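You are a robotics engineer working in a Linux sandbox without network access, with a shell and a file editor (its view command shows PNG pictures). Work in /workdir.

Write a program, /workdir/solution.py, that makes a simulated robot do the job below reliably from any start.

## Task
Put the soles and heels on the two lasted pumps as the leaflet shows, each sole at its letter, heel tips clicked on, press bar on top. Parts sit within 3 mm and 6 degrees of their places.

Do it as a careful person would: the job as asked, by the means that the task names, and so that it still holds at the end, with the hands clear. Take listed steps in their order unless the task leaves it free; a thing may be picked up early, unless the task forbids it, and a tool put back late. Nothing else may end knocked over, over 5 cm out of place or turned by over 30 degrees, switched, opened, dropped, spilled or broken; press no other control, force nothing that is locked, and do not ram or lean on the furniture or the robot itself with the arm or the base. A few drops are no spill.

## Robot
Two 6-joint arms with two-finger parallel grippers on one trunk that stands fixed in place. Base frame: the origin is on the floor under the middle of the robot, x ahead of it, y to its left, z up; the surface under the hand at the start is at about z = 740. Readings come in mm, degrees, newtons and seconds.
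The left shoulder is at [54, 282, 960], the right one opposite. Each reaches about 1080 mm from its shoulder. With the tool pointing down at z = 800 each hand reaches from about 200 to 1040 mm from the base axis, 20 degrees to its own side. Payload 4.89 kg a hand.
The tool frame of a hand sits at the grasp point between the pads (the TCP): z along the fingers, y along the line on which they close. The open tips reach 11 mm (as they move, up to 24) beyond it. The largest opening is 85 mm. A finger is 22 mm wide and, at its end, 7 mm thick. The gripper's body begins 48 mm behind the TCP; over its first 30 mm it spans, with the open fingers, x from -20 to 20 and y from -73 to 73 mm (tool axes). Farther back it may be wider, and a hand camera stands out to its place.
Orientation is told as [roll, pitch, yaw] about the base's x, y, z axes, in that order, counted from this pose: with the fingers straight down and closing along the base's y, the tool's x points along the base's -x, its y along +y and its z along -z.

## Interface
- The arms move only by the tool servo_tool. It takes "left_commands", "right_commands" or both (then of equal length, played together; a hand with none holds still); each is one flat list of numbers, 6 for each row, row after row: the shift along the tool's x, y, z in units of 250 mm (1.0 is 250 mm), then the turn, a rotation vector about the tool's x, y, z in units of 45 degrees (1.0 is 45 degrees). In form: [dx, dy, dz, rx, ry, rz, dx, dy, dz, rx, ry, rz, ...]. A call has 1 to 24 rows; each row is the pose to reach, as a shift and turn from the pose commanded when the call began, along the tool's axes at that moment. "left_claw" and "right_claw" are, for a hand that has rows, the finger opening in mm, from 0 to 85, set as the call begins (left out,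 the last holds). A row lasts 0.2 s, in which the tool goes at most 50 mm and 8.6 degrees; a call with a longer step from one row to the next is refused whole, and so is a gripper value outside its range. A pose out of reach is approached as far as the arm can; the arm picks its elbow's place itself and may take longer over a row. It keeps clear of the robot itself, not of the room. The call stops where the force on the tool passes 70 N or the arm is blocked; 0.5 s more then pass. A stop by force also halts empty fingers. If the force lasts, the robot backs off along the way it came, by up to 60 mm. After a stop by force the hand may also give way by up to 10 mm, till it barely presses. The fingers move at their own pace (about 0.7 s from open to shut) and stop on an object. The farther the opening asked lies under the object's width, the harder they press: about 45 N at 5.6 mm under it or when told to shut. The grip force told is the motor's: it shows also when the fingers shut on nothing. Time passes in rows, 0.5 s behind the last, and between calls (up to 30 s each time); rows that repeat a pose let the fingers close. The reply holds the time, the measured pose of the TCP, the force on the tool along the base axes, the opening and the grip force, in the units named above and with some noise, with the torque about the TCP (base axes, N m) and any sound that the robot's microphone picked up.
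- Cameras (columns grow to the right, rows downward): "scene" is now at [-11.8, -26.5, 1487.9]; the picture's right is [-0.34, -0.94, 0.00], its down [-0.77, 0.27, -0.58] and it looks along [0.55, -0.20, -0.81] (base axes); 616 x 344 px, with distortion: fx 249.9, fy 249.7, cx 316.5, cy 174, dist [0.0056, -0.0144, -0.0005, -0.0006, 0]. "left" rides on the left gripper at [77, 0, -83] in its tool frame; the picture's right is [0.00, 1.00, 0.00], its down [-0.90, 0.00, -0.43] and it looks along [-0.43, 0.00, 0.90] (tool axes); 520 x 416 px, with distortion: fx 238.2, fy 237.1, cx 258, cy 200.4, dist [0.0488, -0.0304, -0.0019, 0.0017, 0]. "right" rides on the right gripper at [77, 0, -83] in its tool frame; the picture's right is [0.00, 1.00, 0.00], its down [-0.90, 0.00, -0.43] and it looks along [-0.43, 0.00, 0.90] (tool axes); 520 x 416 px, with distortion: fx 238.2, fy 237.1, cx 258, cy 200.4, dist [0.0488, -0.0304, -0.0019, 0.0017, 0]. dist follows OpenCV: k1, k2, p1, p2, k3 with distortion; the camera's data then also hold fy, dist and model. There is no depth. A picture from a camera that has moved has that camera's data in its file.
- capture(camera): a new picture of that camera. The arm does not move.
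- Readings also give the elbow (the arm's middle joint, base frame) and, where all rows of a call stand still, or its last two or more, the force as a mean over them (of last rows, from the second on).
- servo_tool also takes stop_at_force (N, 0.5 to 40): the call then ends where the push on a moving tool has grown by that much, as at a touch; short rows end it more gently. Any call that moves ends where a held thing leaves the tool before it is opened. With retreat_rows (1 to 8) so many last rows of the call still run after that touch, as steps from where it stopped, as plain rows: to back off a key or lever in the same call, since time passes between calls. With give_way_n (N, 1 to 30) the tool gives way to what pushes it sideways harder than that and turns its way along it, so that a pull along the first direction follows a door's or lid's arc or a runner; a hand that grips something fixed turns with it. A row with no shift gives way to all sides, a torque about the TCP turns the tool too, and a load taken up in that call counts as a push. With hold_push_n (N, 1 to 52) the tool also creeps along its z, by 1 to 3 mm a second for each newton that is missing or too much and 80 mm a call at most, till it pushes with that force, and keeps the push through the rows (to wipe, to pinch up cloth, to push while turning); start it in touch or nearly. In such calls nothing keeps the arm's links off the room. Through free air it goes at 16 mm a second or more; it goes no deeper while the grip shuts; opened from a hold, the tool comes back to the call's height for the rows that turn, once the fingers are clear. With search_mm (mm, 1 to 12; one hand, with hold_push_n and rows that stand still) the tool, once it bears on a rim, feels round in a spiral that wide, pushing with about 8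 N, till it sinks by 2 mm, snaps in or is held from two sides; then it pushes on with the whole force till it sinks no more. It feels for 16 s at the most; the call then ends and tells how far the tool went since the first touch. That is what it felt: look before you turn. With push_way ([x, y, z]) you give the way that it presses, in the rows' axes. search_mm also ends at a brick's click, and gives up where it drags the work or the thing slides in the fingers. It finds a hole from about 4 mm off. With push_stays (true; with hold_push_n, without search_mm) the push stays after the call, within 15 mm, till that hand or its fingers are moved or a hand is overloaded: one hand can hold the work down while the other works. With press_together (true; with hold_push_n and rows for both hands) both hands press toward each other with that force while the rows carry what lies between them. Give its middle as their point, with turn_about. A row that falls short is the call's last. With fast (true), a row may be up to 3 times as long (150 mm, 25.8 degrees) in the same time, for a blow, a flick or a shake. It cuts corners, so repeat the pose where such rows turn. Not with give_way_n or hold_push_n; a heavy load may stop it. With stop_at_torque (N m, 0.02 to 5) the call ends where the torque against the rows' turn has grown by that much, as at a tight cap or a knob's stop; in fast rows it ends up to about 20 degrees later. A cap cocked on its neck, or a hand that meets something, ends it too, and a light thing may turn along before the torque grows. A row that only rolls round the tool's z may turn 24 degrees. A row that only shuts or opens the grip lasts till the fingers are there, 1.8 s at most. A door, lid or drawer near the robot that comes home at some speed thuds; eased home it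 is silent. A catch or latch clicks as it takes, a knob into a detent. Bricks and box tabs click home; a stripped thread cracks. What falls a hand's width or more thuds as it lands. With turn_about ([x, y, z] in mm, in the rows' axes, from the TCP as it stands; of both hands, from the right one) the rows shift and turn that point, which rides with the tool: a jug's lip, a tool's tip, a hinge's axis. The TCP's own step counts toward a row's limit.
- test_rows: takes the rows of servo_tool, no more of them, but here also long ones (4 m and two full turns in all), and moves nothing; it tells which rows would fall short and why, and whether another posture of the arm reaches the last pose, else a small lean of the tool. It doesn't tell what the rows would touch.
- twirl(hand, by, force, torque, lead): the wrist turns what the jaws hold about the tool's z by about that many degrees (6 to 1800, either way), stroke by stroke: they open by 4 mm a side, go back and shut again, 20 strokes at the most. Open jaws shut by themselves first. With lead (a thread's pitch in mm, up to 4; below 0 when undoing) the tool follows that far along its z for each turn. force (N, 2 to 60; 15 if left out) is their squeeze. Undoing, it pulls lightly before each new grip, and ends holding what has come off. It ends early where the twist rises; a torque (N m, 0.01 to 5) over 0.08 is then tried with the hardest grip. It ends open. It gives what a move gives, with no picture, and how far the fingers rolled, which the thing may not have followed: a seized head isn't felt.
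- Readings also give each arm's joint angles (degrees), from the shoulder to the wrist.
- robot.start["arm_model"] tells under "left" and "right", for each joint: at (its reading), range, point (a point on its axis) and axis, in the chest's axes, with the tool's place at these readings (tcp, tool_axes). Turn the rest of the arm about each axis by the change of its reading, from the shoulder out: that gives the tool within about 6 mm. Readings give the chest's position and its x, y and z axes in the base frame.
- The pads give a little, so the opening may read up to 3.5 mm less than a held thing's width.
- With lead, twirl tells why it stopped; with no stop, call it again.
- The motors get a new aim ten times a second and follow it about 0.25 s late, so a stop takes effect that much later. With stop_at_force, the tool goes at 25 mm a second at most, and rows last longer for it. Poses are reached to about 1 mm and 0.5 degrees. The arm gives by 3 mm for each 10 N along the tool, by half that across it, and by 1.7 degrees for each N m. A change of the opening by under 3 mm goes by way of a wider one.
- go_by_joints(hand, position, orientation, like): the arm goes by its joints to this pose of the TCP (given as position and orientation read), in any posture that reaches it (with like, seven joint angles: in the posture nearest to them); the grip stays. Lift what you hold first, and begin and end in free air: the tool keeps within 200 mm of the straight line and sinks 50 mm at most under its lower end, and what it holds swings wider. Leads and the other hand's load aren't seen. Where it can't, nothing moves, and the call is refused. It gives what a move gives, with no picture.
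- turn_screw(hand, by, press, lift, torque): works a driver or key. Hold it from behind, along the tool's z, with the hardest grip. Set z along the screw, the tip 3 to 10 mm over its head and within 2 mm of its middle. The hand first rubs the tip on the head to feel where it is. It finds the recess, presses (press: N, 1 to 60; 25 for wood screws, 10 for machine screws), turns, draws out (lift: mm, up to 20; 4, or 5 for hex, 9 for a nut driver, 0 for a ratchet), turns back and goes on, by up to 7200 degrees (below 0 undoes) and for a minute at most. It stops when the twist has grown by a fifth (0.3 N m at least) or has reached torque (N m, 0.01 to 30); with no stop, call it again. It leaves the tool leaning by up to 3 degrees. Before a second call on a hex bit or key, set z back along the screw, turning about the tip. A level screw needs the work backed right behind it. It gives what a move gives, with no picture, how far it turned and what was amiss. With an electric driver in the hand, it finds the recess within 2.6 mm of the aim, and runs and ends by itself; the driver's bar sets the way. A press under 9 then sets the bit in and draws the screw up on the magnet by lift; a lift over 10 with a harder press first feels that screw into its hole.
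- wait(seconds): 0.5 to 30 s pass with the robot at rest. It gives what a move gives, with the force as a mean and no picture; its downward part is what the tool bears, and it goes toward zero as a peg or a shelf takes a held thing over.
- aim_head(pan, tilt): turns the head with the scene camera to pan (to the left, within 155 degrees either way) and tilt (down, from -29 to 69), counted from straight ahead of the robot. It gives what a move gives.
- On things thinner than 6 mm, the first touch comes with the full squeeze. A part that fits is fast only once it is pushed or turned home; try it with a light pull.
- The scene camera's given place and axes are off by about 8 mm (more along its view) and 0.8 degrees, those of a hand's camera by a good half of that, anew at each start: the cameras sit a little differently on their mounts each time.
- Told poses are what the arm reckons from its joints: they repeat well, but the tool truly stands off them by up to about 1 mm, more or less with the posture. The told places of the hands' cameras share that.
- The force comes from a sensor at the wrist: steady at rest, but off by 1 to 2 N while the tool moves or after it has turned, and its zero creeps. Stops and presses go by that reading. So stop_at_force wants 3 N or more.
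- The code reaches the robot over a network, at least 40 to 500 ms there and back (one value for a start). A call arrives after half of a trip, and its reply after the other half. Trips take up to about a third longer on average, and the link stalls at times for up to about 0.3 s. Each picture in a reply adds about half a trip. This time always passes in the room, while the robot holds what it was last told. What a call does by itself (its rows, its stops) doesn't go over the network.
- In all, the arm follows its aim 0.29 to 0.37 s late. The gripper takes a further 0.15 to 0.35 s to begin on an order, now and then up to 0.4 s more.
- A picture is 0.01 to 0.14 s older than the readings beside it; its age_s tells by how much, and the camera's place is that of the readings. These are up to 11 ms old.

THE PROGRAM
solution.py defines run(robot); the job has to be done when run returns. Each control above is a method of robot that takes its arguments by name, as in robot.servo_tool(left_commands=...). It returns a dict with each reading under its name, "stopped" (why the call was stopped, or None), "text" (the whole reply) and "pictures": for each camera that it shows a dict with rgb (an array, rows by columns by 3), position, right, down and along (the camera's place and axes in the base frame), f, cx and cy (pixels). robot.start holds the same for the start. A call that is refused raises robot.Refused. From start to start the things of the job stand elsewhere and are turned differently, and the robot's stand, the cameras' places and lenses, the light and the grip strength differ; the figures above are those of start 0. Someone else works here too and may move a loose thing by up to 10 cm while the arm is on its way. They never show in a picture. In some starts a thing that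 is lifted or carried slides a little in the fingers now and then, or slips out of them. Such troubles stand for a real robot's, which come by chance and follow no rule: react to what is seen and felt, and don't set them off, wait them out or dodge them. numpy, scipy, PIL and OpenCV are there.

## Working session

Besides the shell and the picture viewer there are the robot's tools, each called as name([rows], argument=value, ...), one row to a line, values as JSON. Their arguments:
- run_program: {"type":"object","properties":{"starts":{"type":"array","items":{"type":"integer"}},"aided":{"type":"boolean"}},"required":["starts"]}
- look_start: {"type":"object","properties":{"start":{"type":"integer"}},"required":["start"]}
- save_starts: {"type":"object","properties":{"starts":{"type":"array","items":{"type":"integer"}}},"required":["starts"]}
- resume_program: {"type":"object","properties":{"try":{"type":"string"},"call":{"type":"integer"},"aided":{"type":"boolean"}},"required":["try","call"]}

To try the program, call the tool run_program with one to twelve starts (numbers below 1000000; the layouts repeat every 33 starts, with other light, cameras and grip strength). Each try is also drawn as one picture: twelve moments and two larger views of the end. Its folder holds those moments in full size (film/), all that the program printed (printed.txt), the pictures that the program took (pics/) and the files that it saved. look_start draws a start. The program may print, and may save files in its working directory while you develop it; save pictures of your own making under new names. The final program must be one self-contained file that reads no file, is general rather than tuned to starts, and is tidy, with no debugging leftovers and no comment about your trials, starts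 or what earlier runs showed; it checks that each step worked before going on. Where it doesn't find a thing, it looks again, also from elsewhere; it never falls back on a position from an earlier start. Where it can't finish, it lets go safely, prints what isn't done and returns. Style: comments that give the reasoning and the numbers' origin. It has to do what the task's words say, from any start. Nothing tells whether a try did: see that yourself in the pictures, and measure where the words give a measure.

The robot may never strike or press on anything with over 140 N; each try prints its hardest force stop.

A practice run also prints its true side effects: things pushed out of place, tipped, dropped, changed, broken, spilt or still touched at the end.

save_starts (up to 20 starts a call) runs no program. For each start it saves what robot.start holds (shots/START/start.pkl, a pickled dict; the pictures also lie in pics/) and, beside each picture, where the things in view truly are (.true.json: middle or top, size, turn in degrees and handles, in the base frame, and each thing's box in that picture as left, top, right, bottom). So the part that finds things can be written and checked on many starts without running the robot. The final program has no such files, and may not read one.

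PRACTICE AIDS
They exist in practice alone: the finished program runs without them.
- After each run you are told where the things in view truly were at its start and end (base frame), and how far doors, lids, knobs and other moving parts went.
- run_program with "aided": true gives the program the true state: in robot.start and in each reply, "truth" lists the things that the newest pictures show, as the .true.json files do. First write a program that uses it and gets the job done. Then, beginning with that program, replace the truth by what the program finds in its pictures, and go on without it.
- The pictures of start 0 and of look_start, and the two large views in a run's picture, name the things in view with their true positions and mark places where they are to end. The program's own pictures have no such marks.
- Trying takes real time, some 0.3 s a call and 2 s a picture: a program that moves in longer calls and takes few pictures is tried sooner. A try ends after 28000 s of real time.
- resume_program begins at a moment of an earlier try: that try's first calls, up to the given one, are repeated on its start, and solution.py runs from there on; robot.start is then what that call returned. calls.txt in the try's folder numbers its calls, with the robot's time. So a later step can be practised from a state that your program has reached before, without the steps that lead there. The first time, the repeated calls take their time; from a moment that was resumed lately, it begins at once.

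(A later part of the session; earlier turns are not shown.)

```bash
cd /workdir && cat src/d_vision.py src/e_scan.py
```

```text
# ------------------------------------------------------------------------------------------------
# The gripper's shape, in the tool frame
# ------------------------------------------------------------------------------------------------

def finger_reach(opening):
    """How far the tips stand beyond the TCP: they swing on 57.5 mm links (checked by touch)."""
    return np.sqrt(57.5 ** 2 - (opening / 2 - 5.5) ** 2) - 32.8


def gripper_blocks(opening):
    """Pads, finger backs, links and palm: each a half width in x and a convex outline in (y, z)."""
    y, z = opening / 2, finger_reach(opening)
    elbow = np.array([63 + 0.11 * opening, -64 - 0.33 * opening])
    half = [(11, [(y, z), (y + 7.5, z), (y + 7.5, z - 38), (y, z - 38)]),
            (9, [(y + 7, z - 7), (y + 13.5, z - 7), (y + 14, z - 38), (y + 7, z - 38)]),
            (15, [(y + 2, z - 37), (y + 32, z - 45), elbow, elbow - [22, 8]]),
            (19.5, [(y + 1, z - 39), (y + 14, z - 39), (20, -82), (6, -82)]),
            (19.5, [(0, -48), (16, -48), (43, -85), (0, -100)])]
    return [(x, np.array(outline, float) * [side, 1]) for x, outline in half for side in (1, -1)]


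def block_points(half_width, outline, spacing):
    rim = np.vstack([np.linspace(a, b, int(np.ceil(np.linalg.norm(b - a) / spacing)), endpoint=False)
                     for a, b in zip(outline, np.roll(outline, -1, 0))])
    across = np.linspace(-half_width, half_width, int(np.ceil(2 * half_width / spacing)) + 1)
    return np.c_[np.repeat(across, len(rim)), np.tile(rim, (len(across), 1))]


@functools.lru_cache(64)
def finger_points(opening):
    return np.vstack([block_points(*block, 7.6) for block in gripper_blocks(opening)[:4]])


@functools.lru_cache(64)
def body_points(opening):
    """Links, palm, the camera, and the box on the gripper's back."""
    camera = block_points(19, rectangle(-21, 21, -113, -83), 21) + [82, 0, 0]
    box = block_points(13, rectangle(-17, 17, -123, -85), 26) + [-44, 0, 0]
    return np.vstack([block_points(*block, 15) for block in gripper_blocks(opening)[4:6]]
                     + [block_points(*block, 20) for block in gripper_blocks(opening)[6:]] + [camera, box])


# ------------------------------------------------------------------------------------------------
# Pictures, and fitting a shape's edges to them
# ------------------------------------------------------------------------------------------------

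# A hand camera's nominal right, down and along axes and place, in the tool frame.
MOUNT = shift(76.75, 0, -83) @ turn([0, -25.5, 0]) @ turn([0, 0, 90])
# The middle of what it sees beside the fingers, and the turns of the tool that aim this downward.
GAZE = unit([-0.25, 0, 1])
VIEWS = np.array([turn([slant * np.cos(bearing), slant * np.sin(bearing), 0]) @ turn([180, 0, 0])
                  @ turn([0, 0, roll]) @ turn(swing(GAZE, UP))
                  for slant in range(0, 51, 10) for bearing in np.radians(range(0, 360 if slant else 1, 30))
                  for roll in range(0, 360, 30)])
# Brightness and two colour differences. Shadows change mostly the first, so colour counts for more.
OPPONENT = np.float32([[0.3, 0.55, 0.15], [1, -1, 0], [0.45, 0.45, -0.9]])
# Colours as measured against the bench's green, which takes out light and colour cast:
# log(red / green), log(blue / green), their scatter, and the range of log(brightness).
COLOURS = {"green": (0, 0, 0.05, 0.06, -2, 1), "steel": (0.19, 0.13, 0.06, 0.06, -0.45, 2),
           "black": (0.22, 0.12, 0.06, 0.07, -2, -0.6), "cork": (0.52, -0.35, 0.04, 0.05, -0.7, 0.4),
           "leather": (0.44, -0.25, 0.05, 0.05, -0.5, 2), "board": (0.4, -0.23, 0.08, 0.08, -0.9, 2),
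           "maroon": (1.1, 0.37, 0.3, 0.15, -2.5, -0.3), "brass": (0.39, -0.62, 0.07, 0.17, -0.9, 2),
           "pine": (0.29, -0.08, 0.06, 0.07, -0.6, 2), "yellow": (0.42, -0.6, 0.08, 0.22, -0.7, 2)}
# Edge samples of a shape, where a picture shows them, and how much each of them tells.
Edges = collections.namedtuple("Edges", "points pixels normal outward trust clear")


def sample(image, pixels):
    return cv2.remap(image, np.float32(pixels), None, cv2.INTER_LINEAR)


class Picture:
    def __init__(self, data, hand=None):
        self.rgb, self.hand = data["rgb"], hand
        self.lens = (data["f"], data.get("fy", data["f"]), data["cx"], data["cy"], *data.get("dist", [0] * 5)[:4])
        self.told = shift(data["position"])
        left, _, right = np.linalg.svd(np.array([data["right"], data["down"], data["along"]], float).T)
        self.told[:3, :3] = left @ right
        self.free = np.ones(self.rgb.shape[:2], np.uint8)
        if hand:
            # The camera's axes are told more finely than the tool's, but its place has an offset
            # of its own, so that is taken from the tool's reading.
            self.tool = self.told @ inverse(MOUNT)
            self.tool[:3, 3] = hand.pose[:3, 3]
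            self.told = shift(-hand.offset) @ self.tool @ MOUNT
            self.opening = hand.opening
            self.mask_gripper()
            some = self.rgb[::4, ::4].reshape(-1, 3) + 2.0
            bench = (some[:, 1] > np.maximum(1.06 * some[:, 0], 1.02 * some[:, 2])) & (np.abs(some[:, 1] - 145) < 95)
            if bench.mean() > 0.05:
                hand.greens.append(np.median(some[bench], 0))
        self.opponent = self.rgb.astype(np.float32) @ OPPONENT.T

    @property
    def pose(self):
        return shift(self.hand.offset) @ self.told @ self.hand.mount_error if self.hand else self.told

    def project(self, points, pose=None):
        pose = self.pose if pose is None else pose
        c = (points - pose[:3, 3]) @ pose[:3, :3]
        depth = np.maximum(c[..., 2], 1.0)
        x, y = c[..., 0] / depth, c[..., 1] / depth
        fx, fy, cx, cy, k1, k2, p1, p2 = self.lens
        r2 = x * x + y * y
        fade = np.minimum(1, 2.2 / (r2 + 1e-9))  # the lens model folds back beyond the corners
        radial = 1 + r2 * fade * (k1 + k2 * r2 * fade)
        return np.stack([cx + fx * (x * radial + fade * (2 * p1 * x * y + p2 * (r2 + 2 * x * x))),
                         cy + fy * (y * radial + fade * (2 * p2 * x * y + p1 * (r2 + 2 * y * y)))], -1)

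    def blot(self, mask, points, margin=2):
        """Clear the picture of the points' convex hull, as far as it is before the camera, from a mask."""
        depth = (points - self.pose[:3, 3]) @ self.pose[:3, 2] - 10
        front, back = depth > 0, depth <= 0
        if not front.any():
            return
        share = (depth[front, None] / (depth[front, None] - depth[back]))[..., None]
        cuts = points[front, None] * (1 - share) + points[back] * share
        hull = cv2.convexHull(np.int32(self.project(np.vstack([points[front], *cuts])) + 0.5))
        cv2.fillConvexPoly(mask, hull, 0)
        cv2.polylines(mask, [hull], True, 0, 2 * margin + 1)

    def mask_gripper(self):
        self.free[:] = 0
        self.free[5:-5, 5:-5] = 1
        tool = shift(self.hand.offset) @ self.told @ inverse(MOUNT)
        for block in gripper_blocks(self.opening):
            self.blot(self.free, apply(tool, block_points(*block, 40)), 4)

    def past_shoes(self, jig, jig_pose):
        """The mask of where the bench can be seen past the gripper, the shoes and the leaflet."""
        mask = self.free.copy()
        for shoe in jig.shoes:
            x = shoe.outline[:, 0]
            for low, high in ((-30, 42), (42, 90), (90, 220)):
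                part = shoe.outline[(x >= low) & (x <= high)]
                under = np.maximum(shoe.bottom(part[:, 0]), shoe.top(part[:, 0]) - 45)
                self.blot(mask, apply(jig_pose, np.vstack([np.c_[part, shoe.top(part[:, 0])], np.c_[part, under]])))
        self.blot(mask, apply(jig_pose, [(x, y, z) for x, z in ((250, 22), (250, 40), (410, 22), (410, 325))
                                         for y in (-222, 222)]))
        return mask

    def likeness(self, colour):
        """How much each pixel is of that colour, from 0 to 1."""
        if colour == "line":
            blue = np.log(cv2.GaussianBlur(np.float32(self.rgb[..., 2]), (0, 0), 0.8) + 10)
            ridge = cv2.morphologyEx(blue, cv2.MORPH_TOPHAT, cv2.getStructuringElement(cv2.MORPH_ELLIPSE, (7, 7)))
            return cv2.dilate(ridge ** 3 / (ridge ** 3 + 0.1 ** 3), np.ones((3, 3)))
        redness, blueness, red_scatter, blue_scatter, darkest, lightest = COLOURS[colour]
        bench = np.float32(np.median(self.hand.greens, 0))
        red, green, blue = np.moveaxis(np.log((cv2.GaussianBlur(self.rgb, (0, 0), 0.6) + np.float32(2)) / bench), 2, 0)
        # In glare red and green run into their limit; blue is the last to do so.
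        limit = np.log(252 / bench)
        due_green = np.minimum(blue - blueness, limit[1])
        due_red = np.minimum(blue - blueness + redness, limit[0])
        off = (((red - green - due_red + due_green) / red_scatter) ** 2 + ((green - due_green) / blue_scatter) ** 2
               + ((green - np.clip(green, darkest, lightest)) / 0.1) ** 2)
        return 1 / (1 + (off / 3) ** 2)

    def shows(self, pixels, mask=None):
        mask = self.free if mask is None else mask
        i = np.clip(pixels + 0.5, 0, np.array(mask.shape[::-1]) - 1).astype(int)
        return mask[i[..., 1], i[..., 0]] > 0

    def find_edges(self, edges, pose, reach, mask=None):
        """Look up to `reach` pixels to each side of the edge samples that ought to show."""
        camera = self.pose
        points = apply(pose, edges[:, 0])
        pixels = self.project(points, camera)
        along, outward, wall = (self.project(apply(pose, edges[:, 0] + edges[:, k]), camera) - pixels
                                for k in (1, 3, 4))
        along = unit(along)
        normal = along[:, ::-1] * [-1, 1]
        outward, wall = np.sign(np.sum(outward * normal, 1)), np.abs(np.sum(wall * normal, 1))
        eye = unit(camera[:3, 3] - points) @ pose[:3, :3]
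        face, side = np.sum(eye * edges[:, 2], 1), np.sum(eye * edges[:, 3], 1)
        inner = np.sum(edges[:, 2] * edges[:, 4], 1) > 0
        seen = np.where(inner, (face > 0.2) & (side > 0), (face > 0.2) | (side > 0.1)) & self.shows(pixels, mask)
        # A side wall under 3.5 pixels high blurs into one edge, somewhere between its two rims.
        # The crease atop a higher one is faint, and must not be mistaken for the outline below it.
        merged = (side > 0) & (wall < 3.5)
        crease = (face > 0) & (side > 0) & ~merged
        seen &= ~crease | (wall > 1.6 * reach)
        trust = np.where(merged, 0.5 / (1 + wall ** 2), np.where(crease, 0.6, 1.0))
        points, pixels, along, normal, outward, trust = (
            a[seen] for a in (edges[:, 0], pixels, along, normal, outward * ~crease, trust))
        if not len(points):
            return Edges(points, pixels, normal, outward, trust, trust)
        steps = np.arange(-reach - 3, reach + 3.1, 0.5)
        line = pixels[:, None] + steps[:, None] * normal[:, None]
        profile = sum(cv2.remap(self.opponent, np.float32(line + k * along[:, None]), None, cv2.INTER_CUBIC,
                                borderMode=cv2.BORDER_REPLICATE) for k in (-0.8, 0.8))
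        slope = np.linalg.norm(ndimage.gaussian_filter1d(profile, 1.4, axis=1, order=1), axis=2)[:, 5:-5]
        before, here, after = slope[:, :-2], slope[:, 1:-1], slope[:, 2:]
        steps = steps[6:-6]
        merit = ((here > before) & (here >= after) & self.shows(line[:, 6:-6], mask)) * here / (here + 12)
        merit = merit * np.exp(-1.1 * (steps / reach) ** 2)
        best = np.arange(len(points)), merit.argmax(1)
        before, here, after = before[best], here[best], after[best]
        offset = steps[best[1]] + np.clip(0.25 * (before - after) / np.minimum(before - 2 * here + after, -1e-6), -1, 1)
        clear = (merit[best] > 0) * here ** 2 / (here ** 2 + 3.5 ** 2)  # grain is about 1.5 levels a pixel
        return Edges(points, pixels + offset[:, None] * normal, normal, outward, trust, clear)

    def misfit(self, found, pose, camera=None):
        """By how many pixels the edge samples, in this pose, miss the edges found."""
        return np.sum((self.project(apply(pose, found.points), camera) - found.pixels) * found.normal, 1)


def nudged(pose, step, centre):
    """The pose shifted along and turned about its own axes, the turn about a point of its own."""
    return pose @ shift(step[:3]) @ turn(step[3:6], centre)


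def solve(errors, guess, spread, weight, scale):
    """One robust Gauss-Newton step; the unknowns are expected within `spread` of zero."""
    error = errors(guess)
    slopes = np.array([(errors(guess + 1e-3 * e) - error) / 1e-3 for e in np.eye(len(guess))]).T
    step = np.zeros(len(guess))
    for round_ in range(5):
        width = scale * (2 if round_ == 0 else 1)
        w = weight / (1 + ((error + slopes @ step) / width) ** 2) ** 2
        step = -np.linalg.solve(slopes.T @ (slopes * w[:, None]) + np.diag(spread ** -2.0),
                                slopes.T @ (w * error) + guess * spread ** -2.0)
    return guess + step, error + slopes @ step


def fit(kind, pose, pictures, reaches=(4, 2.5, 1.5, 1.5), spread=(10,) * 6, masks=None, pivot=None, start=(0,) * 6):
    """Refine a pose. Also gives the share of the edges in view that lie on an edge of the pictures.

    Blur makes light things look larger and dark ones smaller. So that this isn't taken for their
    distance, the outline may grow or shrink: that is the seventh unknown, in pixels.
    """
    step, share, pivot = np.r_[start, 0.0], 0.0, kind.centre if pivot is None else pivot
    cameras = [picture.pose for picture in pictures]
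    for reach in reaches:
        now = nudged(pose, step, pivot)
        found = [picture.find_edges(kind.edges, now, reach, mask)
                 for picture, mask in zip(pictures, masks or [None] * len(pictures))]
        joined = Edges(*map(np.concatenate, zip(*found)))

        def errors(x):
            moved = nudged(pose, x, pivot)
            return x[6] * joined.outward + np.concatenate(
                [picture.misfit(edges, moved, camera) for picture, edges, camera in zip(pictures, found, cameras)])

        if joined.trust.sum() < 10:
            return pose, 0.0
        step, error = solve(errors, step, np.r_[spread, 0.7], joined.trust * joined.clear, reach / 2.5)
        share = float(np.sum(joined.trust * joined.clear * (np.abs(error) < 0.8)) / joined.trust.sum())
    return nudged(pose, step, pivot), share


def support(edges, pose, pictures, masks=None):
    """The share of the edges in view that lie on an edge of the pictures."""
    on_edge = in_view = 0.0
    for picture, mask in zip(pictures, masks or [None] * len(pictures)):
        found = picture.find_edges(edges, pose, 1.5, mask)
        on_edge += np.sum(found.trust * found.clear * (np.abs(picture.misfit(found, pose)) < 0.8))
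        in_view += found.trust.sum()
    return on_edge / max(in_view, 1)


def spot_jig(picture, jig, guess, reach, step):
    """Search for the maroon shoes with their pale grooves and pockets. Gives the pose and its score."""
    red, green, blue = np.moveaxis(picture.rgb + np.float32(3), 2, 0)
    maroon = cv2.GaussianBlur(np.float32((red > 1.55 * green) & (blue > 0.9 * green) & (red > 30)), (0, 0), 1)
    layers = np.dstack([maroon, 1 - maroon, np.ones_like(maroon)]) * picture.free[..., None]
    for headings in ((-8, -4, 0, 4, 8), (-2, -1, 0, 1, 2)):
        moves = np.mgrid[-reach:reach + 0.1:step, -reach:reach + 0.1:step, 0:1].reshape(3, -1).T
        trials = []
        for heading in headings:
            pose = guess @ turn([0, 0, heading], jig.centre)
            on, off = (sample(layers, picture.project(apply(pose, p) + moves[:, None])).mean(1)
                       for p in (jig.maroon, jig.pale))
            merit = on[:, 0] / np.maximum(on[:, 2], 0.8) * off[:, 1] / np.maximum(off[:, 2], 0.8)
            trials.append((shift(moves[merit.argmax()]) @ pose, merit.max()))
        guess, score = max(trials, key=lambda trial: trial[1])
        reach, step = step, step / 4
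    return guess, score


def calibrate(hand, pictures, jig, guess):
    """Find how the hand's camera sits on its mount, from views of the jig with the wrist turned.

    Gives the jig's pose as this arm reckons it, and the edges' support.
    """
    spotted = [(picture, *spot_jig(picture, jig, guess, 48, 4)) for picture in pictures]
    views = [(picture, pose) for picture, pose, score in spotted if score > 0.6]
    if len(views) < 2:
        return guess, 0.0
    # Mount: twice the stated scatter. Jig: anywhere near, but flat on the bench.
    spread = np.array([6, 6, 6, 1, 1, 1, 20, 20, 0.7, 0.1, 0.1, 3], float)
    guess, step = views[0][1], np.zeros(12)
    for reach in (6, 5, 4, 2.5, 1.5, 1.5):
        found = []
        for picture, pose in views:
            high = jig.edges[:, 0, 2] > -50
            found += [(picture, picture.find_edges(jig.edges[high], pose, reach)),
                      (picture, picture.find_edges(jig.edges[~high], pose, reach, picture.past_shoes(jig, pose)))]

        def errors(x):
            mount, moved = shift(x[:3]) @ turn(x[3:6]), nudged(guess, x[6:], jig.centre)
            return np.concatenate([picture.misfit(edges, moved, picture.told @ mount) for picture, edges in found])

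        trust, clear = np.hstack([(edges.trust, edges.clear) for _, edges in found])
        for scale in (20, 6, 2) if reach == 6 else (reach / 2.5,):
            step, error = solve(errors, step, spread, trust * clear, scale)
        hand.mount_error = shift(step[:3]) @ turn(step[3:6])
        views = [(picture, nudged(guess, step[6:], jig.centre)) for picture in pictures]
    return views[0][1], float(np.sum(trust * clear * (np.abs(error) < 0.8)) / trust.sum())


# ------------------------------------------------------------------------------------------------
# Finding things on the bench
# ------------------------------------------------------------------------------------------------

class Scan:
    """Edges and colours of several pictures, thrown onto level planes over a part of the bench.

    A real edge falls on the same spot from every view in the plane of its own height, so a shape
    is looked for by summing along its rim through these planes.
    """
    CELL, LAYER, LAYERS = 2.0, 6.0, 10

    def __init__(self, place, pictures, low, high, kinds, floor=BENCH):
        self.pictures, self.floor = pictures, floor
        self.masks = [picture.past_shoes(place.jig, place.jig_pose) if floor == BENCH else picture.free
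                      for picture in pictures]
        self.corner = np.r_[low[:2], floor + 3]
        self.steps = np.array([self.CELL, self.CELL, self.LAYER])
        self.size = np.r_[np.ceil(np.subtract(high[:2], low[:2]) / self.CELL), self.LAYERS].astype(int)
        self.grid = np.float32(np.moveaxis(np.indices(self.size[:2]), 0, -1) * self.CELL + self.corner[:2])
        self.seen = np.zeros((self.LAYERS, *self.size[:2]), np.float32)
        self.edges = np.zeros((2, *self.seen.shape), np.float32)
        self.tints = {colour: np.zeros(self.seen.shape, np.float16)
                      for colour in {"green"} | {guise.colour for kind in kinds for guise in kind.guises}}
        for picture, mask in zip(pictures, self.masks):
            self.add(picture, mask)
        self.indoors = place.jig.room_distance(apply(inverse(place.jig_pose), np.insert(self.grid, 2, BENCH, -1))) > 2
        share = self.indoors / (self.seen + 0.01)
        self.edges *= share
        for colour, tint in self.tints.items():
            self.tints[colour] = np.uint8(tint * share * 100 + 0.5)  # per cent, to save memory

    def add(self, picture, mask):
        eye = picture.pose[:3, 3]
        height = eye[2] - BENCH
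        first, last = (np.clip((eye[:2] + side * 1.4 * height - self.corner[:2]) / self.CELL, 0, self.size[:2])
                       .astype(int) for side in (-1, 1))
        if np.any(last - first < 5):
            return
        window = np.s_[first[0]:last[0], first[1]:last[1]]
        smooth = cv2.GaussianBlur(picture.opponent, (0, 0), 170 / height)
        likenesses = [picture.likeness(colour) for colour in self.tints]
        steep = np.float32((300 / height) / (1 + np.sum((self.grid[window] - eye[:2]) ** 2, -1) / height ** 2) ** 3)
        for layer in range(self.LAYERS):
            plane = np.insert(self.grid[window], 2, self.corner[2] + layer * self.LAYER, -1)
            pixels = np.float32(picture.project(plane))
            plan = sample(smooth, pixels)
            dx, dy = (cv2.Sobel(plan, cv2.CV_32F, *order, scale=1 / 8) for order in ((0, 1), (1, 0)))
            # Twice the edge's angle, so that it doesn't matter which side is the lighter one.
            doubled = [product @ np.ones(3, np.float32) for product in (dx * dx - dy * dy, 2 * dx * dy)]
            strongest = cv2.dilate(np.hypot(*doubled), np.ones((3, 3))) + 3.5 ** 2
            weight = sample(np.float32(mask), pixels) * steep
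            shares = [1] + [d / strongest for d in doubled] + [sample(likeness, pixels) for likeness in likenesses]
            for total, share in zip([self.seen, *self.edges, *self.tints.values()], shares):
                total[layer][window] += weight * share

    def read(self, volume, points):
        cells = np.moveaxis((points - self.corner) / self.steps, -1, 0)[[2, 0, 1]]
        return ndimage.map_coordinates(volume, cells, float, order=1, mode="nearest")

    def score(self, kind, poses):
        """How well each pose's rim lies on edges and its face on the kind's colour."""
        edges = np.vstack([thinned(kind.rim, 48), thinned(kind.marks, 12)])
        rim, face = apply_each(poses, edges[:, 0]), apply_each(poses, thinned(kind.face, 24))
        along = apply_each(poses, edges[:, 1]) - poses[:, None, :3, 3]
        doubled = 2 * np.arctan2(along[..., 0], -along[..., 1])
        on_edges = self.read(self.edges[0], rim) * np.cos(doubled) + self.read(self.edges[1], rim) * np.sin(doubled)
        return on_edges.mean(1) * (0.4 + 0.006 * self.read(self.tints[kind.colour], face).mean(1))

    def sweep(self, kind):
        """Try every place, heading and rest in 4 mm steps. Gives scores with poses, the best first."""
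        bins = np.float32(np.arange(8) * np.pi / 4)
        pad = int(1.5 * kind.radius / 4) + 2
        maps = [[np.int16(cv2.dilate(np.maximum(cos * np.cos(a) + sin * np.sin(a), 0), np.ones((3, 3)))[::2, ::2] * 500)
                 for a in bins] + [np.int16(tint[::2, ::2]) * 5]
                for cos, sin, tint in zip(*self.edges, self.tints[kind.colour])]
        maps = np.pad(maps, [(0, 0), (0, 0), (pad, pad), (pad, pad)])
        rows, columns = np.array(maps.shape[2:]) - 2 * pad

        def mean(points, channels):
            total = np.zeros((rows, columns), np.int16)
            cells = np.round((points - [0, 0, 3]) / [4, 4, self.LAYER]).astype(int) + [pad, pad, 0]
            for (i, j, layer), channel in zip(cells.tolist(), channels):
                total += maps[min(max(layer, 0), self.LAYERS - 1), channel, i:i + rows, j:j + columns]
            return total * np.float32(0.002 / len(points))

        rim, face, found = thinned(kind.rim, 28), thinned(kind.face, 12), []
        for rest, lowest in itertools.product(kind.rests, (0,) if kind.colour == "board" else (0, 7, 14)):
            for heading in np.linspace(0, 360, int(kind.radius * 1.2), endpoint=False):
                pose = flat([0, 0, lowest - apply(rest, kind.skin)[:, 2].min()], heading) @ rest
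                pose[:2, 3] -= apply(pose, kind.centre)[:2]
                along = rim[:, 1] @ pose[:2, :3].T
                points, ways = apply(pose, rim[:, 0]), np.arctan2(along[:, 0], -along[:, 1]) * 8 / np.pi
                ways = np.round(ways).astype(int) % 8
                # Both sides have to match, or any straight edge would get half the score.
                scores = np.sqrt(mean(points[:14], ways[:14]) * mean(points[14:], ways[14:]))
                scores *= 0.4 + 0.6 * mean(apply(pose, face), itertools.repeat(8))
                for _ in range(2):
                    _, best, _, (j, i) = cv2.minMaxLoc(scores)
                    found.append((best, shift(*self.corner[:2] + [4 * i, 4 * j], self.floor) @ pose))
                    cv2.circle(scores, (j, i), 6, 0, -1)
        return sorted(found, key=lambda item: -item[0])

    def polish(self, kind, pose):
        """Climb to the best score nearby, with ever smaller random changes of all six coordinates."""
        random = np.random.default_rng(0)
        half = (kind.body.high - kind.body.low) / 2
        usual = np.r_[2, 2, 3, np.degrees([2.5 / half[1], 3.5 / half[0], 2.5 / half[0]])]
        if kind.colour == "board":
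            usual[2:5] = 0
        for size in (1.3, 1, 1, 0.7, 0.5, 0.35, 0.25):
            steps = random.normal(size=(120, 6)) * usual * size * (random.random((120, 6)) < 0.6)
            steps[0] = 0
            poses = np.tile(np.eye(4), (len(steps), 1, 1))
            poses[:, :3, :3] = Rotation.from_rotvec(steps[:, 3:], degrees=True).as_matrix()
            poses[:, :3, 3] = steps[:, :3] + kind.centre - poses[:, :3, :3] @ kind.centre
            poses = pose @ poses
            poses[:, 2, 3] = np.maximum(poses[:, 2, 3], self.floor - (poses[:, 2, :3] @ kind.skin.T).min(1))
            scores = self.score(kind, poses)
            pose = poses[scores.argmax()]
        return scores.max(), pose

    def verify(self, kind, pose, tilt=10):
        """Fit the shape to the pictures that show it best, and rate it by edges, marks and colour."""
        face = apply(pose, kind.face)
        ratings = [picture.shows(picture.project(face), mask).mean() * unit(picture.pose[:3, 3] - face[0])[2]
                   / np.linalg.norm(picture.pose[:3, 3] - face[0]) for picture, mask in zip(self.pictures, self.masks)]
        best = [i for i in np.argsort(ratings)[::-1][:5] if ratings[i] >= 0.3 * max(ratings)]
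        pictures, masks = [self.pictures[i] for i in best], [self.masks[i] for i in best]
        spread = (10, 10, 0.5, 0.1, 0.1, 10) if kind.colour == "board" else (10, 10, 10, tilt, tilt, 10)
        pose, merit = fit(kind, pose, pictures, (3, 2, 1.5, 1.5), spread, masks)
        if len(kind.marks):
            merit *= 0.6 + 0.4 * min(support(kind.marks, pose, pictures, masks) / 0.7, 1)
        if kind is TIP and support(np.vstack(hole_rims(TIP.body.high[2])), pose, pictures, masks) > 0.4:
            merit *= 0.7  # its sockets show, so it is on its back
        colour = self.read(self.tints[kind.colour], apply(pose, kind.face)).mean() / 100
        sunk = self.floor - apply(pose, kind.skin)[:, 2].min()  # a flatter look-alike fits only there
        return Thing(kind, pose, merit * min(0.3 + colour, 1) * np.interp(sunk, (3, 10), (1, 0.7)))

    def candidates(self, kind, places=4):
        return sorted((thing for guise in kind.guises for thing in self.sightings(guise, places)),
                      key=lambda thing: -thing.merit)

    def sightings(self, kind, places):
        """The likeliest few places of the kind, each with its rival ways of lying there."""
        groups = []
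        for score, pose in self.sweep(kind):
            if score < 0.25:
                break
            group = next((g for g in groups if gap(g[0][1], pose, kind.centre)[0] < 0.6 * kind.radius), None)
            if group is None and len(groups) < places:
                groups.append([(score, pose)])
            elif group and len(group) < 8 and score > 0.75 * group[0][0]:
                apart = np.array([np.abs(apply(p - pose, kind.skin)).max() for _, p in group])
                if apart.min() > 9 and np.sum(apart < 0.5 * kind.radius) < 3:
                    group.append((score, pose))
        found = []
        for group in groups:
            rivals = [self.polish(kind, pose) for _, pose in group]
            enough = max(0.15, 0.75 * max(score for score, _ in rivals))
            found += [self.verify(kind, pose) for score, pose in rivals if score >= enough]
        return found

    def clutter(self, known):
        """Whatever else hides the bench from all views, as boxes as high as it could be."""
        hidden = (self.tints["green"] < 15) & (self.seen > 0.3) & self.indoors
        for thing in known:
            hidden &= thing.kind.body.across(apply(inverse(thing.pose), np.insert(self.grid, 2, thing.centre[2], -1))) > 10
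        count, labels = cv2.connectedComponents(cv2.morphologyEx(np.uint8(hidden[0]), cv2.MORPH_OPEN, np.ones((7, 7))))
        heights, found = np.cumprod(hidden, 0).sum(0) * self.LAYER, []
        for cells in (labels == k for k in range(1, count)):
            middle, size, heading = cv2.minAreaRect(self.grid[cells])
            height = np.percentile(heights[cells], 80)
            outline = rectangle(-0.5, 0.5, -0.5, 0.5) * np.add(size, 4)
            box = Slab(outline, 0, height + 6 if height < self.LAYERS * self.LAYER else 110)
            found.append(Thing(Kind("clutter", None, [box], spacing=20), flat([*middle, BENCH], heading)))
        return found
```

```bash
cd /workdir && cat src/f_arm.py src/g_world.py src/h_look.py
```

```text
# ------------------------------------------------------------------------------------------------
# The arms
# ------------------------------------------------------------------------------------------------

DOWN = np.diag([-1.0, 1.0, -1.0, 1.0])  # the tool at orientation [0, 0, 0]
# Link lengths, from the arm model that the robot tells.
UPPER_ARM, FOREARM, WRIST_SIDE, WRIST_LINK, WRIST_TO_TCP = 425.0, 392.0, 134.0, 100.0, 242.0
ROLL_LIMIT = 168.0  # the last joint ends at 175


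class Hand:
    """One arm: what it was told, what it reads, and where its links stand for a pose of the tool."""

    def __init__(self, robot, name, events):
        self.robot, self.name, self.events = robot, name, events
        self.side = 1 if name == "left" else -1
        self.base = np.add(robot.start["chest position"], robot.start["arm_model"][name]["point"][0])
        self.mount_error = np.eye(4)
        self.offset = np.zeros(3)  # makes this arm's reckoning agree with the other's
        self.greens = []  # the bench's colour in each of this camera's pictures
        self.grip = None  # while it holds something
        self.shunned = []  # places of the wrist that the arm failed to reach
        self.read(robot.start)
        self.claw = 85.0

    def read(self, reply):
        self.reply = reply
        self.pose = shift(np.add(reply[self.name + "_position"], self.offset))
        self.pose[:3, :3] = (Rotation.from_euler("xyz", reply[self.name + "_orientation"], degrees=True).as_matrix()
                             @ DOWN[:3, :3])
        self.opening = float(reply[self.name + "_grip_width"])
        self.force = np.array(reply[self.name + "_wrist_force"], float)
        self.events += [str(reply[key]) for key in ("heard", "stopped") if reply.get(key)]

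    def correct(self, offset):
        self.offset = self.offset + offset
        self.pose = shift(offset) @ self.pose

    def look(self):
        return Picture(self.robot.capture(camera=self.name)["pictures"][self.name], self)

    def play(self, poses, **options):
        """Run through the poses, a row each. Gives the reason if that was stopped."""
        for first in range(0, max(len(poses) - 1, 1), 23):  # each further call begins with the last one's end
            if first and max(gap(self.pose, poses[first])) > 12:
                return "it fell short"
            rows = [inverse(self.pose) @ pose for pose in poses[first:first + 24]]
            numbers = np.concatenate([np.r_[row[:3, 3] / 250, rotation_vector(row) / 45] for row in rows])
            try:
                self.read(self.robot.servo_tool(**{self.name + "_commands": numbers.tolist()}, **options))
            except self.robot.Refused as refusal:
                return str(refusal)
            if self.reply["stopped"]:
                return self.reply["stopped"]
        return None

    def set_claw(self, opening):
        self.claw = float(np.clip(opening, 0, 85))
        self.play([self.pose], **{self.name + "_claw": self.claw})

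    def feel(self, goal, force, stride=1.5, way=-UP):
        """Go slowly along a line to the goal, till something pushes back. Says whether that happened."""
        left = max((goal - self.pose)[:3, 3] @ unit(way), 0)
        rests = np.linspace(left, 0, int(left / stride) + 2)[1:]
        return bool(self.play([shift(-rest * unit(way)) @ goal for rest in rests], stop_at_force=force))

    def push(self, force, **options):
        self.play([self.pose] * 4, hold_push_n=force, push_way=(-UP @ self.pose[:3, :3]).tolist(), **options)

    def rise(self, height, step=15.0):
        self.play(self.line(shift(height * UP) @ self.pose, step))

    def line(self, goal, step=40.0, twist=8.0):
        """Rows along the straight way to the goal."""
        distance, degrees = gap(self.pose, goal)
        count = int(max(1, np.ceil(distance / step), np.ceil(degrees / twist)))
        way = inverse(self.pose) @ goal
        return [self.pose @ shift(way[:3, 3] * k / count) @ turn(rotation_vector(way) * k / count)
                for k in range(1, count + 1)]

    def wrist_axes(self, position, pointing):
        """The wrist's centre, the normal of the arm's plane, and the last but one joint's axis."""
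        wrist = position - WRIST_TO_TCP * pointing - self.base
        out = np.maximum(np.hypot(wrist[..., 0], wrist[..., 1]), WRIST_SIDE + 1)
        bearing = np.arctan2(wrist[..., 1], wrist[..., 0]) + self.side * np.arcsin(WRIST_SIDE / out)
        normal = np.stack([-np.sin(bearing), np.cos(bearing), 0 * bearing], -1)
        return wrist, normal, unit(np.cross(pointing, normal))

    def posture(self, poses):
        """For poses of the tool: balls that hold the links, the last joint's angle, and the leeway left."""
        position, pointing = poses[..., :3, 3], poses[..., :3, 2]
        wrist, normal, axis = self.wrist_axes(position, pointing)
        knuckle = wrist - WRIST_LINK * axis
        end = knuckle + self.side * 127 * normal  # of the forearm
        ahead = np.cross(normal, UP)
        out = np.sum(end * ahead, -1)
        span = np.hypot(out, end[..., 2])
        raised = np.arctan2(end[..., 2], out) + np.arccos(np.clip(
            (UPPER_ARM ** 2 + span ** 2 - FOREARM ** 2) / (2 * UPPER_ARM * span), -1, 1))
        elbow = UPPER_ARM * (np.cos(raised)[..., None] * ahead + np.sin(raised)[..., None] * UP)
        roll = np.degrees(np.arctan2(np.sum(poses[..., :3, 1] * axis, -1), -np.sum(poses[..., :3, 0] * axis, -1)))
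        # Neither stretched nor folded up, and away from the wrist's singular posture.
        leeway = np.min([805 - span, span - 215, out - 130, 2 * (ROLL_LIMIT - np.abs(roll)),
                         200 * (0.9 - np.abs(np.sum(pointing * normal, -1)))], 0)
        balls = np.stack([elbow, (elbow + end) / 2, end, knuckle, wrist, wrist + 60 * pointing,
                          wrist + 115 * pointing], -2) + self.base
        return balls, roll, leeway

    BALL_RADII = np.array([70, 45, 60, 60, 60, 44, 46.0])

    def with_roll(self, position, pointing, roll):
        """The tool pose that has this angle of the last joint."""
        pointing = unit(pointing)
        axis = self.wrist_axes(np.asarray(position, float), pointing)[2]
        pose = shift(position)
        pose[:3, :3] = np.c_[-axis, np.cross(axis, pointing), pointing]
        return pose @ turn([0, 0, roll])

    def sweep(self, start, goal, step=45.0):
        """Rows from one pose to another, turning the way round that the last joint allows."""
        rolls = self.posture(np.array([start, goal]))[1]
        count = int(max(1, gap(start, goal)[0] / step + 1, abs(rolls[1] - rolls[0]) / 10))
        while True:
            poses = [self.with_roll(start[:3, 3] * (1 - t) + goal[:3, 3] * t, start[:3, 2] * (1 - t) + goal[:3, 2] * t,
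                                    rolls[0] * (1 - t) + rolls[1] * t) for t in np.linspace(0, 1, count + 1)]
            widest = max(gap(a, b)[1] for a, b in zip(poses, poses[1:]))
            if widest < 8.3:
                return poses[1:]
            count = int(count * widest / 8.2) + 1


# ------------------------------------------------------------------------------------------------
# The workplace: what stands where, and how the hands get about in it
# ------------------------------------------------------------------------------------------------

class Setback(Exception):
    """A step did not work out; the caller looks again and tries anew."""


class Workplace:
    def __init__(self, robot):
        self.robot = robot
        self.events = []        # sounds and reasons for stops since the fingers last closed on a part
        self.hands = [Hand(robot, name, self.events) for name in ("right", "left")]
        self.right = self.hands[0]  # the jig stands to its side: only this hand reaches all of it
        self.jig, self.jig_pose = Jig(), None
        self.things = []
        self.phantoms = []      # sightings that a closer look did not bear out
        self.doubted = []       # poses of parts that the last look before gripping did not bear out
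        self.failed_grips = []
        self.random = np.random.default_rng(0)

    def other(self, hand):
        return self.hands[hand is self.right]

    def noticed(self, *words):
        return any(word in event for word in words for event in self.events)

    def distance(self, points, without=None, reach=30):
        """Distance of points from everything known; exact up to `reach`."""
        shape, points = points.shape[:-1], points.reshape(-1, 3)
        local = apply(inverse(self.jig_pose), points)
        out = np.minimum(self.jig.room_distance(local), points[:, 2] - BENCH)
        low = np.flatnonzero(local[:, 2] < POST_TOP + 10 + reach)
        if len(low):
            points, local = points[low], local[low]
            near = (np.abs(local[:, 0] - 95) < 125 + reach) & (np.abs(local[:, 1]) < 120 + reach)
            out[low[near]] = np.minimum(out[low[near]], self.jig.distance(local[near]))
            first, last = points.min(0) - reach, points.max(0) + reach
            for thing in self.things:
                if thing is not without and np.all(thing.low < last) and np.all(thing.high > first):
                    near = thing.encloses(points, reach)
                    if near.any():
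                        out[low[near]] = np.minimum(out[low[near]], thing.distance(points[near], reach))
        return out.reshape(shape)

    def link_room(self, hand, poses):
        """How much room the links have, beyond 10 mm for the roughness of their model."""
        balls, _, leeway = hand.posture(poses)
        other = self.other(hand)
        parked = self.rest_pose(other)
        others = np.vstack([other.posture(parked)[0], apply(parked, [0, 0, -60]), other.base])
        apart = np.linalg.norm(balls[..., None, :] - others, axis=-1) - np.r_[other.BALL_RADII + 50, 160, 200]
        trunk = np.hypot(balls[..., 0], balls[..., 1]) - 35
        room = (np.min([self.distance(balls, reach=90), apart.min(-1), trunk], 0) - hand.BALL_RADII - 10).min(-1)
        return np.where(leeway > 0, room, np.minimum(room, leeway))

    def arm_room(self, hand, poses):
        """The same for choosing where to go, which also leaves out what the arm has failed to reach."""
        room = self.link_room(hand, poses)
        for wrist in hand.shunned:
            room[np.linalg.norm(poses[:, :3, 3] - WRIST_TO_TCP * poses[:, :3, 2] - wrist, axis=1) < 60] = -1
        return room

    def room(self, poses, points, without=None):
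        """For each pose of the tool, how much room these points of it have."""
        return self.distance(apply_each(poses, points), without).min(1)

    def clearance(self, hand, poses, openings=()):
        poses = np.reshape(poses, (-1, 4, 4))
        points = [part for opening in (hand.opening, *openings)
                  for part in (finger_points(opening)[::2], body_points(opening))]
        if hand.grip:
            points.append(apply(inverse(hand.grip.tool), hand.grip.kind.skin))
        return np.minimum(self.link_room(hand, poses), self.room(poses, np.vstack(points)))

    def stations(self, hand, pose):
        """Poses by which to leave or near this one: over it, nearer to the robot, or back along the tool."""
        place, pointing = pose[:3, 3], pose[:3, 2]
        roll = np.clip(hand.posture(pose)[1], 1 - ROLL_LIMIT, ROLL_LIMIT - 1)
        middle = np.array([450.0, self.jig_pose[1, 3] / 2 + hand.side * 170, 1080.0])
        stations = [(np.r_[place[:2], max(place[2], height)] * (1 - pull) + middle * pull, pull) for height, pull in
                    ((0, 0), (880, 0), (970, 0), (880, 0.25), (1020, 0.1), (900, 0.6), (0, 1))]
        stations += [(place - 150 * pointing, 0), (place + [-130, 0, 40], 0)]
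        return [hand.with_roll(position, pointing * (1 - pull) - UP * pull, roll) for position, pull in stations]

    def route(self, hand, goal):
        """Rows to the goal that keep 15 mm from everything; less only near an end that has less itself."""
        ends = np.array([hand.pose, goal])
        at_ends, (outward, inward) = self.clearance(hand, ends), (self.stations(hand, end) for end in ends)
        best = -8, None
        for i, j in sorted(itertools.product(range(len(outward)), repeat=2), key=sum):
            stations = [hand.pose, outward[i], inward[j], goal]
            legs = [leg for leg in zip(stations, stations[1:]) if max(gap(*leg)) > 0.01]
            poses = np.array([goal] + [pose for leg in legs for pose in hand.sweep(*leg, step=16)])
            away = np.linalg.norm(poses[:, None, :3, 3] - ends[:, :3, 3], axis=-1)
            wanted, room = np.minimum((at_ends - 2 + 0.1 * away).min(1), 15), self.clearance(hand, poses)
            if (room - wanted).min() > best[0] and np.all(room > np.minimum(wanted - 3, 1)):
                best = (room - wanted).min(), legs
            if best[0] >= 0:
                break
        if best[1] is None:
            raise Setback("no clear way for the %s hand" % hand.name)
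        return [pose for leg in best[1] for pose in hand.sweep(*leg)]

    def move(self, hand, goal, claw=None):
        """Go to the goal. The fingers travel at the narrower of their old and new openings."""
        if claw is not None and claw < hand.claw:
            hand.set_claw(claw)
        stopped = hand.play(self.route(hand, goal) + [goal])
        if not stopped and 3 < max(gap(hand.pose, goal)) < 12:  # a long way magnifies the error of the tool's angles
            stopped = hand.play(hand.line(goal) + [goal])
        if stopped or max(gap(hand.pose, goal)) > 5:
            if not stopped or "left the tool" not in stopped:
                hand.shunned.append(apply(goal, -WRIST_TO_TCP * UP))
            raise Setback("the %s hand did not get there: %s" % (hand.name, stopped or "it fell short"))
        if claw is not None and claw > hand.claw:
            hand.set_claw(claw)

    def rest_pose(self, hand):
        """Out of the other hand's way and, on the right, with the wrist well off the wall."""
        y = 600 if hand.side > 0 else max(-520, self.jig_pose[1, 3] - 220)
        return shift(380, y, 1120) @ DOWN

    def use(self, hand):
        other = self.other(hand)
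        if gap(other.pose, self.rest_pose(other))[0] > 40:
            self.move(other, self.rest_pose(other))

    def viewpoint(self, hand, points, distance, used=(), slant=20, roll=None, margin=15):
        """The best pose of the tool for seeing the points, and what speaks against it.

        The view should be no more than `slant` off the vertical, and 35 degrees from those in `used`:
        across a long thing, since its edges look the same from anywhere along them.
        """
        target = points.mean(0)
        _, sizes, axes = np.linalg.svd(points - target, full_matrices=False)
        crosswise = np.eye(3) - np.outer(axes[0], axes[0]) * (1 - sizes[1] / sizes[0])
        stretch = np.repeat([1.0, 1.25, 1.6, 2.1], len(VIEWS))
        poses = np.tile(VIEWS, (4, 1, 1))
        back = -poses[:, :3, :3] @ GAZE
        eyes = target + back * stretch[:, None] * distance
        poses[:, :3, 3] = eyes - poses[:, :3, :3] @ MOUNT[:3, 3]
        fit_for_use = self.arm_room(hand, poses) > margin
        poses, back, eyes, stretch = (a[fit_for_use] for a in (poses, back, eyes, stretch))
        points = thinned(points, 10)
        seen = np.einsum("npi,nij->npj", points - eyes[:, None], poses[:, :3, :3] @ MOUNT[:3, :3])
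        across, down = np.abs(seen[..., 0]) / seen[..., 2], seen[..., 1] / seen[..., 2]
        shown = (across < 0.95) & (down > -0.75) & (down < np.where(across < 0.25, 0.6, 0.2))  # past the fingers
        rays = points[:, None] + unit(eyes[:, None] - points)[:, :, None] * np.arange(30, 180, 18)[:, None]
        rays = apply(inverse(self.jig_pose), rays)
        shown &= np.minimum(self.jig.distance(rays), self.jig.room_distance(rays)).min(-1) > 0
        cost = (np.maximum(np.degrees(np.arccos(np.clip(back[:, 2], -1, 1))) - slant, 0) + 50 * (stretch - 1)
                + 100 * (1 - shown.mean(1)))
        rolls = hand.posture(poses)[1]
        cost += 0.05 * np.abs(rolls - hand.posture(hand.pose)[1]) if roll is None else 0.5 * np.abs(rolls - roll)
        for picture in used:
            apart = np.degrees(np.linalg.norm((back - unit(picture.pose[:3, 3] - target)) @ crosswise, axis=1))
            cost += 1.5 * np.maximum(35 - apart, 0)
        for i in np.argsort(cost)[:150]:
            if self.clearance(hand, poses[i], (0, 42, 85))[0] > margin:
                return poses[i], cost[i]
        return None, np.inf

    def view(self, hand, points, distance, **wishes):
        pose = self.viewpoint(hand, points, distance, **wishes)[0]
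        if pose is None:
            raise Setback("the %s hand can't get a view" % hand.name)
        self.use(hand)
        self.move(hand, pose, 85)
        return hand.look()


# ------------------------------------------------------------------------------------------------
# Looking for the jig and the parts
# ------------------------------------------------------------------------------------------------

SURE = 0.65  # a shape fitted to the wrong thing gets a merit of under 0.6, on the right one about 0.9


class Lookout(Workplace):
    def find_jig(self):
        """Find the jig roughly with the head's camera, then exactly, and the cameras' mounts with it."""
        picture = self.robot.start["pictures"]["scene"]
        for pan in (-20, 0, -40, 25, None):
            pose, score = spot_jig(Picture(picture), self.jig, shift(600, 0, BENCH + SEAT), 560, 8)
            if score > 0.45:
                self.jig_pose = pose
                break
            if pan is None:
                raise Setback("the jig is not to be seen")
            for hand in self.hands:  # an arm may be in the way
                hand.play(hand.sweep(hand.pose, shift(380, hand.side * 380, 1130) @ DOWN))
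            self.robot.aim_head(pan=pan, tilt=50)
            picture = self.robot.capture(camera="scene")["pictures"]["scene"]
        for hand in self.hands:
            pictures, first = [], hand is self.right
            # The jig has to show in different parts of the picture and with the wrist turned,
            # or a shifted or turned camera can't be told from a shifted or turned jig.
            for x, y, roll in ((-110, 0, -100), (0, 130, 0), (0, -130, 0), (-110, 0, 80), (0, 0, 160), (0, 0, 0)):
                with contextlib.suppress(Setback):
                    pictures.append(self.view(hand, apply(self.jig_pose, self.jig.pale + [x, y, 0]), 200,
                                              roll=roll, slant=10, margin=40 if first else 15))
            pose, share = calibrate(hand, pictures, self.jig, self.jig_pose)
            if share < 0.5:
                raise Setback("the %s camera doesn't show the jig" % hand.name)
            if first:
                self.jig_pose = pose
            hand.correct(apply(self.jig_pose, self.jig.centre) - apply(pose, self.jig.centre))

    def loose(self, kind):
        return [thing for thing in self.things if thing.kind is kind and not thing.fitted]

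    def nearer_hand(self, points, distance):
        return min(self.hands, key=lambda hand: self.viewpoint(hand, points, distance, slant=0)[1]
                   + 0.02 * np.linalg.norm(points.mean(0) - hand.base) + 3 * hand.side)

    def take_stock(self, scans, least=0.35):
        """Enter the scans' best sightings, as many as there are parts and no two in one place."""
        found = [thing for kind in STOCK for thing in self.loose(kind) if thing.merit < SURE]
        self.things = [thing for thing in self.things if thing not in found]
        wanted = [kind for kind in STOCK if sum(thing.kind is kind for thing in self.things) < STOCK[kind]]
        found += [thing for scan in scans for kind in wanted for thing in scan.candidates(kind) if thing.merit > least]
        for new in sorted(found, key=lambda thing: -thing.merit):
            if (sum(thing.kind is new.kind for thing in self.things) < STOCK[new.kind]
                    and not any(new.overlaps(thing) for thing in self.things if thing.kind in STOCK)
                    and not any(new.overlaps(thing) for thing in self.phantoms if new.merit < SURE)):
                self.things.append(new)

    def survey(self):
        """Look over the whole bench, each time from somewhat different places."""
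        patch = np.array([[x, y, -SEAT] for x in (-130, 0, 130) for y in (-200, 0, 200)])
        scatter = 50 if self.things else 0
        pictures = []
        for hand in self.hands[::-1]:
            for x, y in ((-170, 120), (40, 120), (250, 150), (250, 350), (40, 350), (-170, 350)):
                aim = np.r_[[x, hand.side * y] + self.random.uniform(-scatter, scatter, 2), 0]
                with contextlib.suppress(Setback):
                    pictures.append(self.view(hand, apply(self.jig_pose, patch + aim), 330 - scatter, slant=10))
        scan = Scan(self, pictures, self.jig_pose[:2, 3] - [390, 490], self.jig_pose[:2, 3] + [420, 640],
                    [*STOCK, *BOARDS.values()])
        self.things = [thing for thing in self.things if thing.fitted] + [Thing(PLATE, self.jig_pose)]
        for side, board in BOARDS.items():
            # Only the faint rests tell a board's ends apart, but it always points the way the shoes do.
            self.things += [Thing(board, thing.pose @ turn([0, 0, 180 * (thing.pose[0, 0] < 0)]), thing.merit)
                            for thing in scan.candidates(board, 2)
                            if side * (thing.centre - self.jig_pose[:3, 3])[1] > 0][:1]
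        self.take_stock([scan])
        self.things += scan.clutter(self.things)

    def views_of(self, points, distance, count=3):
        hand, pictures = self.nearer_hand(points, distance), []
        for _ in range(count):
            pictures.append(self.view(hand, points, distance, used=pictures))
        return pictures

    def look_around(self, point):
        """Look anew at all that lies near a point: as far as a thing may have been moved, and more."""
        pictures = self.views_of(np.c_[circle(*point[:2], 130, 8), np.full(8, BENCH)], 290)
        scans = []
        if PLATE.body.across(apply(inverse(self.jig_pose), point)) < 40:  # it may lie on the shoes
            higher = self.views_of(apply(self.jig_pose, self.jig.maroon + 30 * UP), 270)
            middle = apply(self.jig_pose, self.jig.centre)
            scans = [Scan(self, higher, middle - 220, middle + 220, STOCK, BENCH + SEAT + height)
                     for height in (-24, -3, 18, 39)]
            pictures += higher
        self.things = [thing for thing in self.things if thing.kind not in STOCK or thing.fitted
                       or np.linalg.norm((thing.centre - point)[:2]) > 140]
        self.take_stock([Scan(self, pictures, point - 250, point + 250, STOCK)] + scans, 0.5)

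    @staticmethod
    def on_shoes(thing):
        return thing.centre[2] > BENCH + 60  # the boards' highest rests are 50 mm

    def look_closely(self, hand, thing, views=2):
        """The part as close views show it, or None where it isn't there."""
        kind, pictures = thing.kind, []
        floor = thing.low[2] - 3 if self.on_shoes(thing) else BENCH
        while True:
            pictures.append(self.view(hand, apply(thing.pose, kind.rim[:, 0]), 150 + 0.6 * kind.radius, used=pictures))
            if len(pictures) < views:
                continue
            scan = Scan(self, pictures, thing.centre - kind.radius - 40, thing.centre + kind.radius + 40, [kind], floor)
            expected = scan.verify(thing.guise, thing.pose, 1 if thing.fitted else 10)
            found = [new for new in scan.candidates(kind, 2) + [expected]
                     if not any(new.overlaps(old) for old in self.things if old.kind is kind and old is not thing)]
            favour = 0.1 if thing.fitted else 0.03  # a recess's outline rivals that of its part
            best = max(found, key=lambda new: new.merit + favour * (new is expected), default=None)
            if best and best.merit > (SURE if len(pictures) == views else 0.57):
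                reversed_ = kind is BAR and best.pose[:3, 0] @ thing.pose[:3, 0] < 0  # its ends are alike
                return Thing(kind, best.pose @ turn([0, 0, 180]), best.merit) if reversed_ else best
            if len(pictures) > views:
                return None
```

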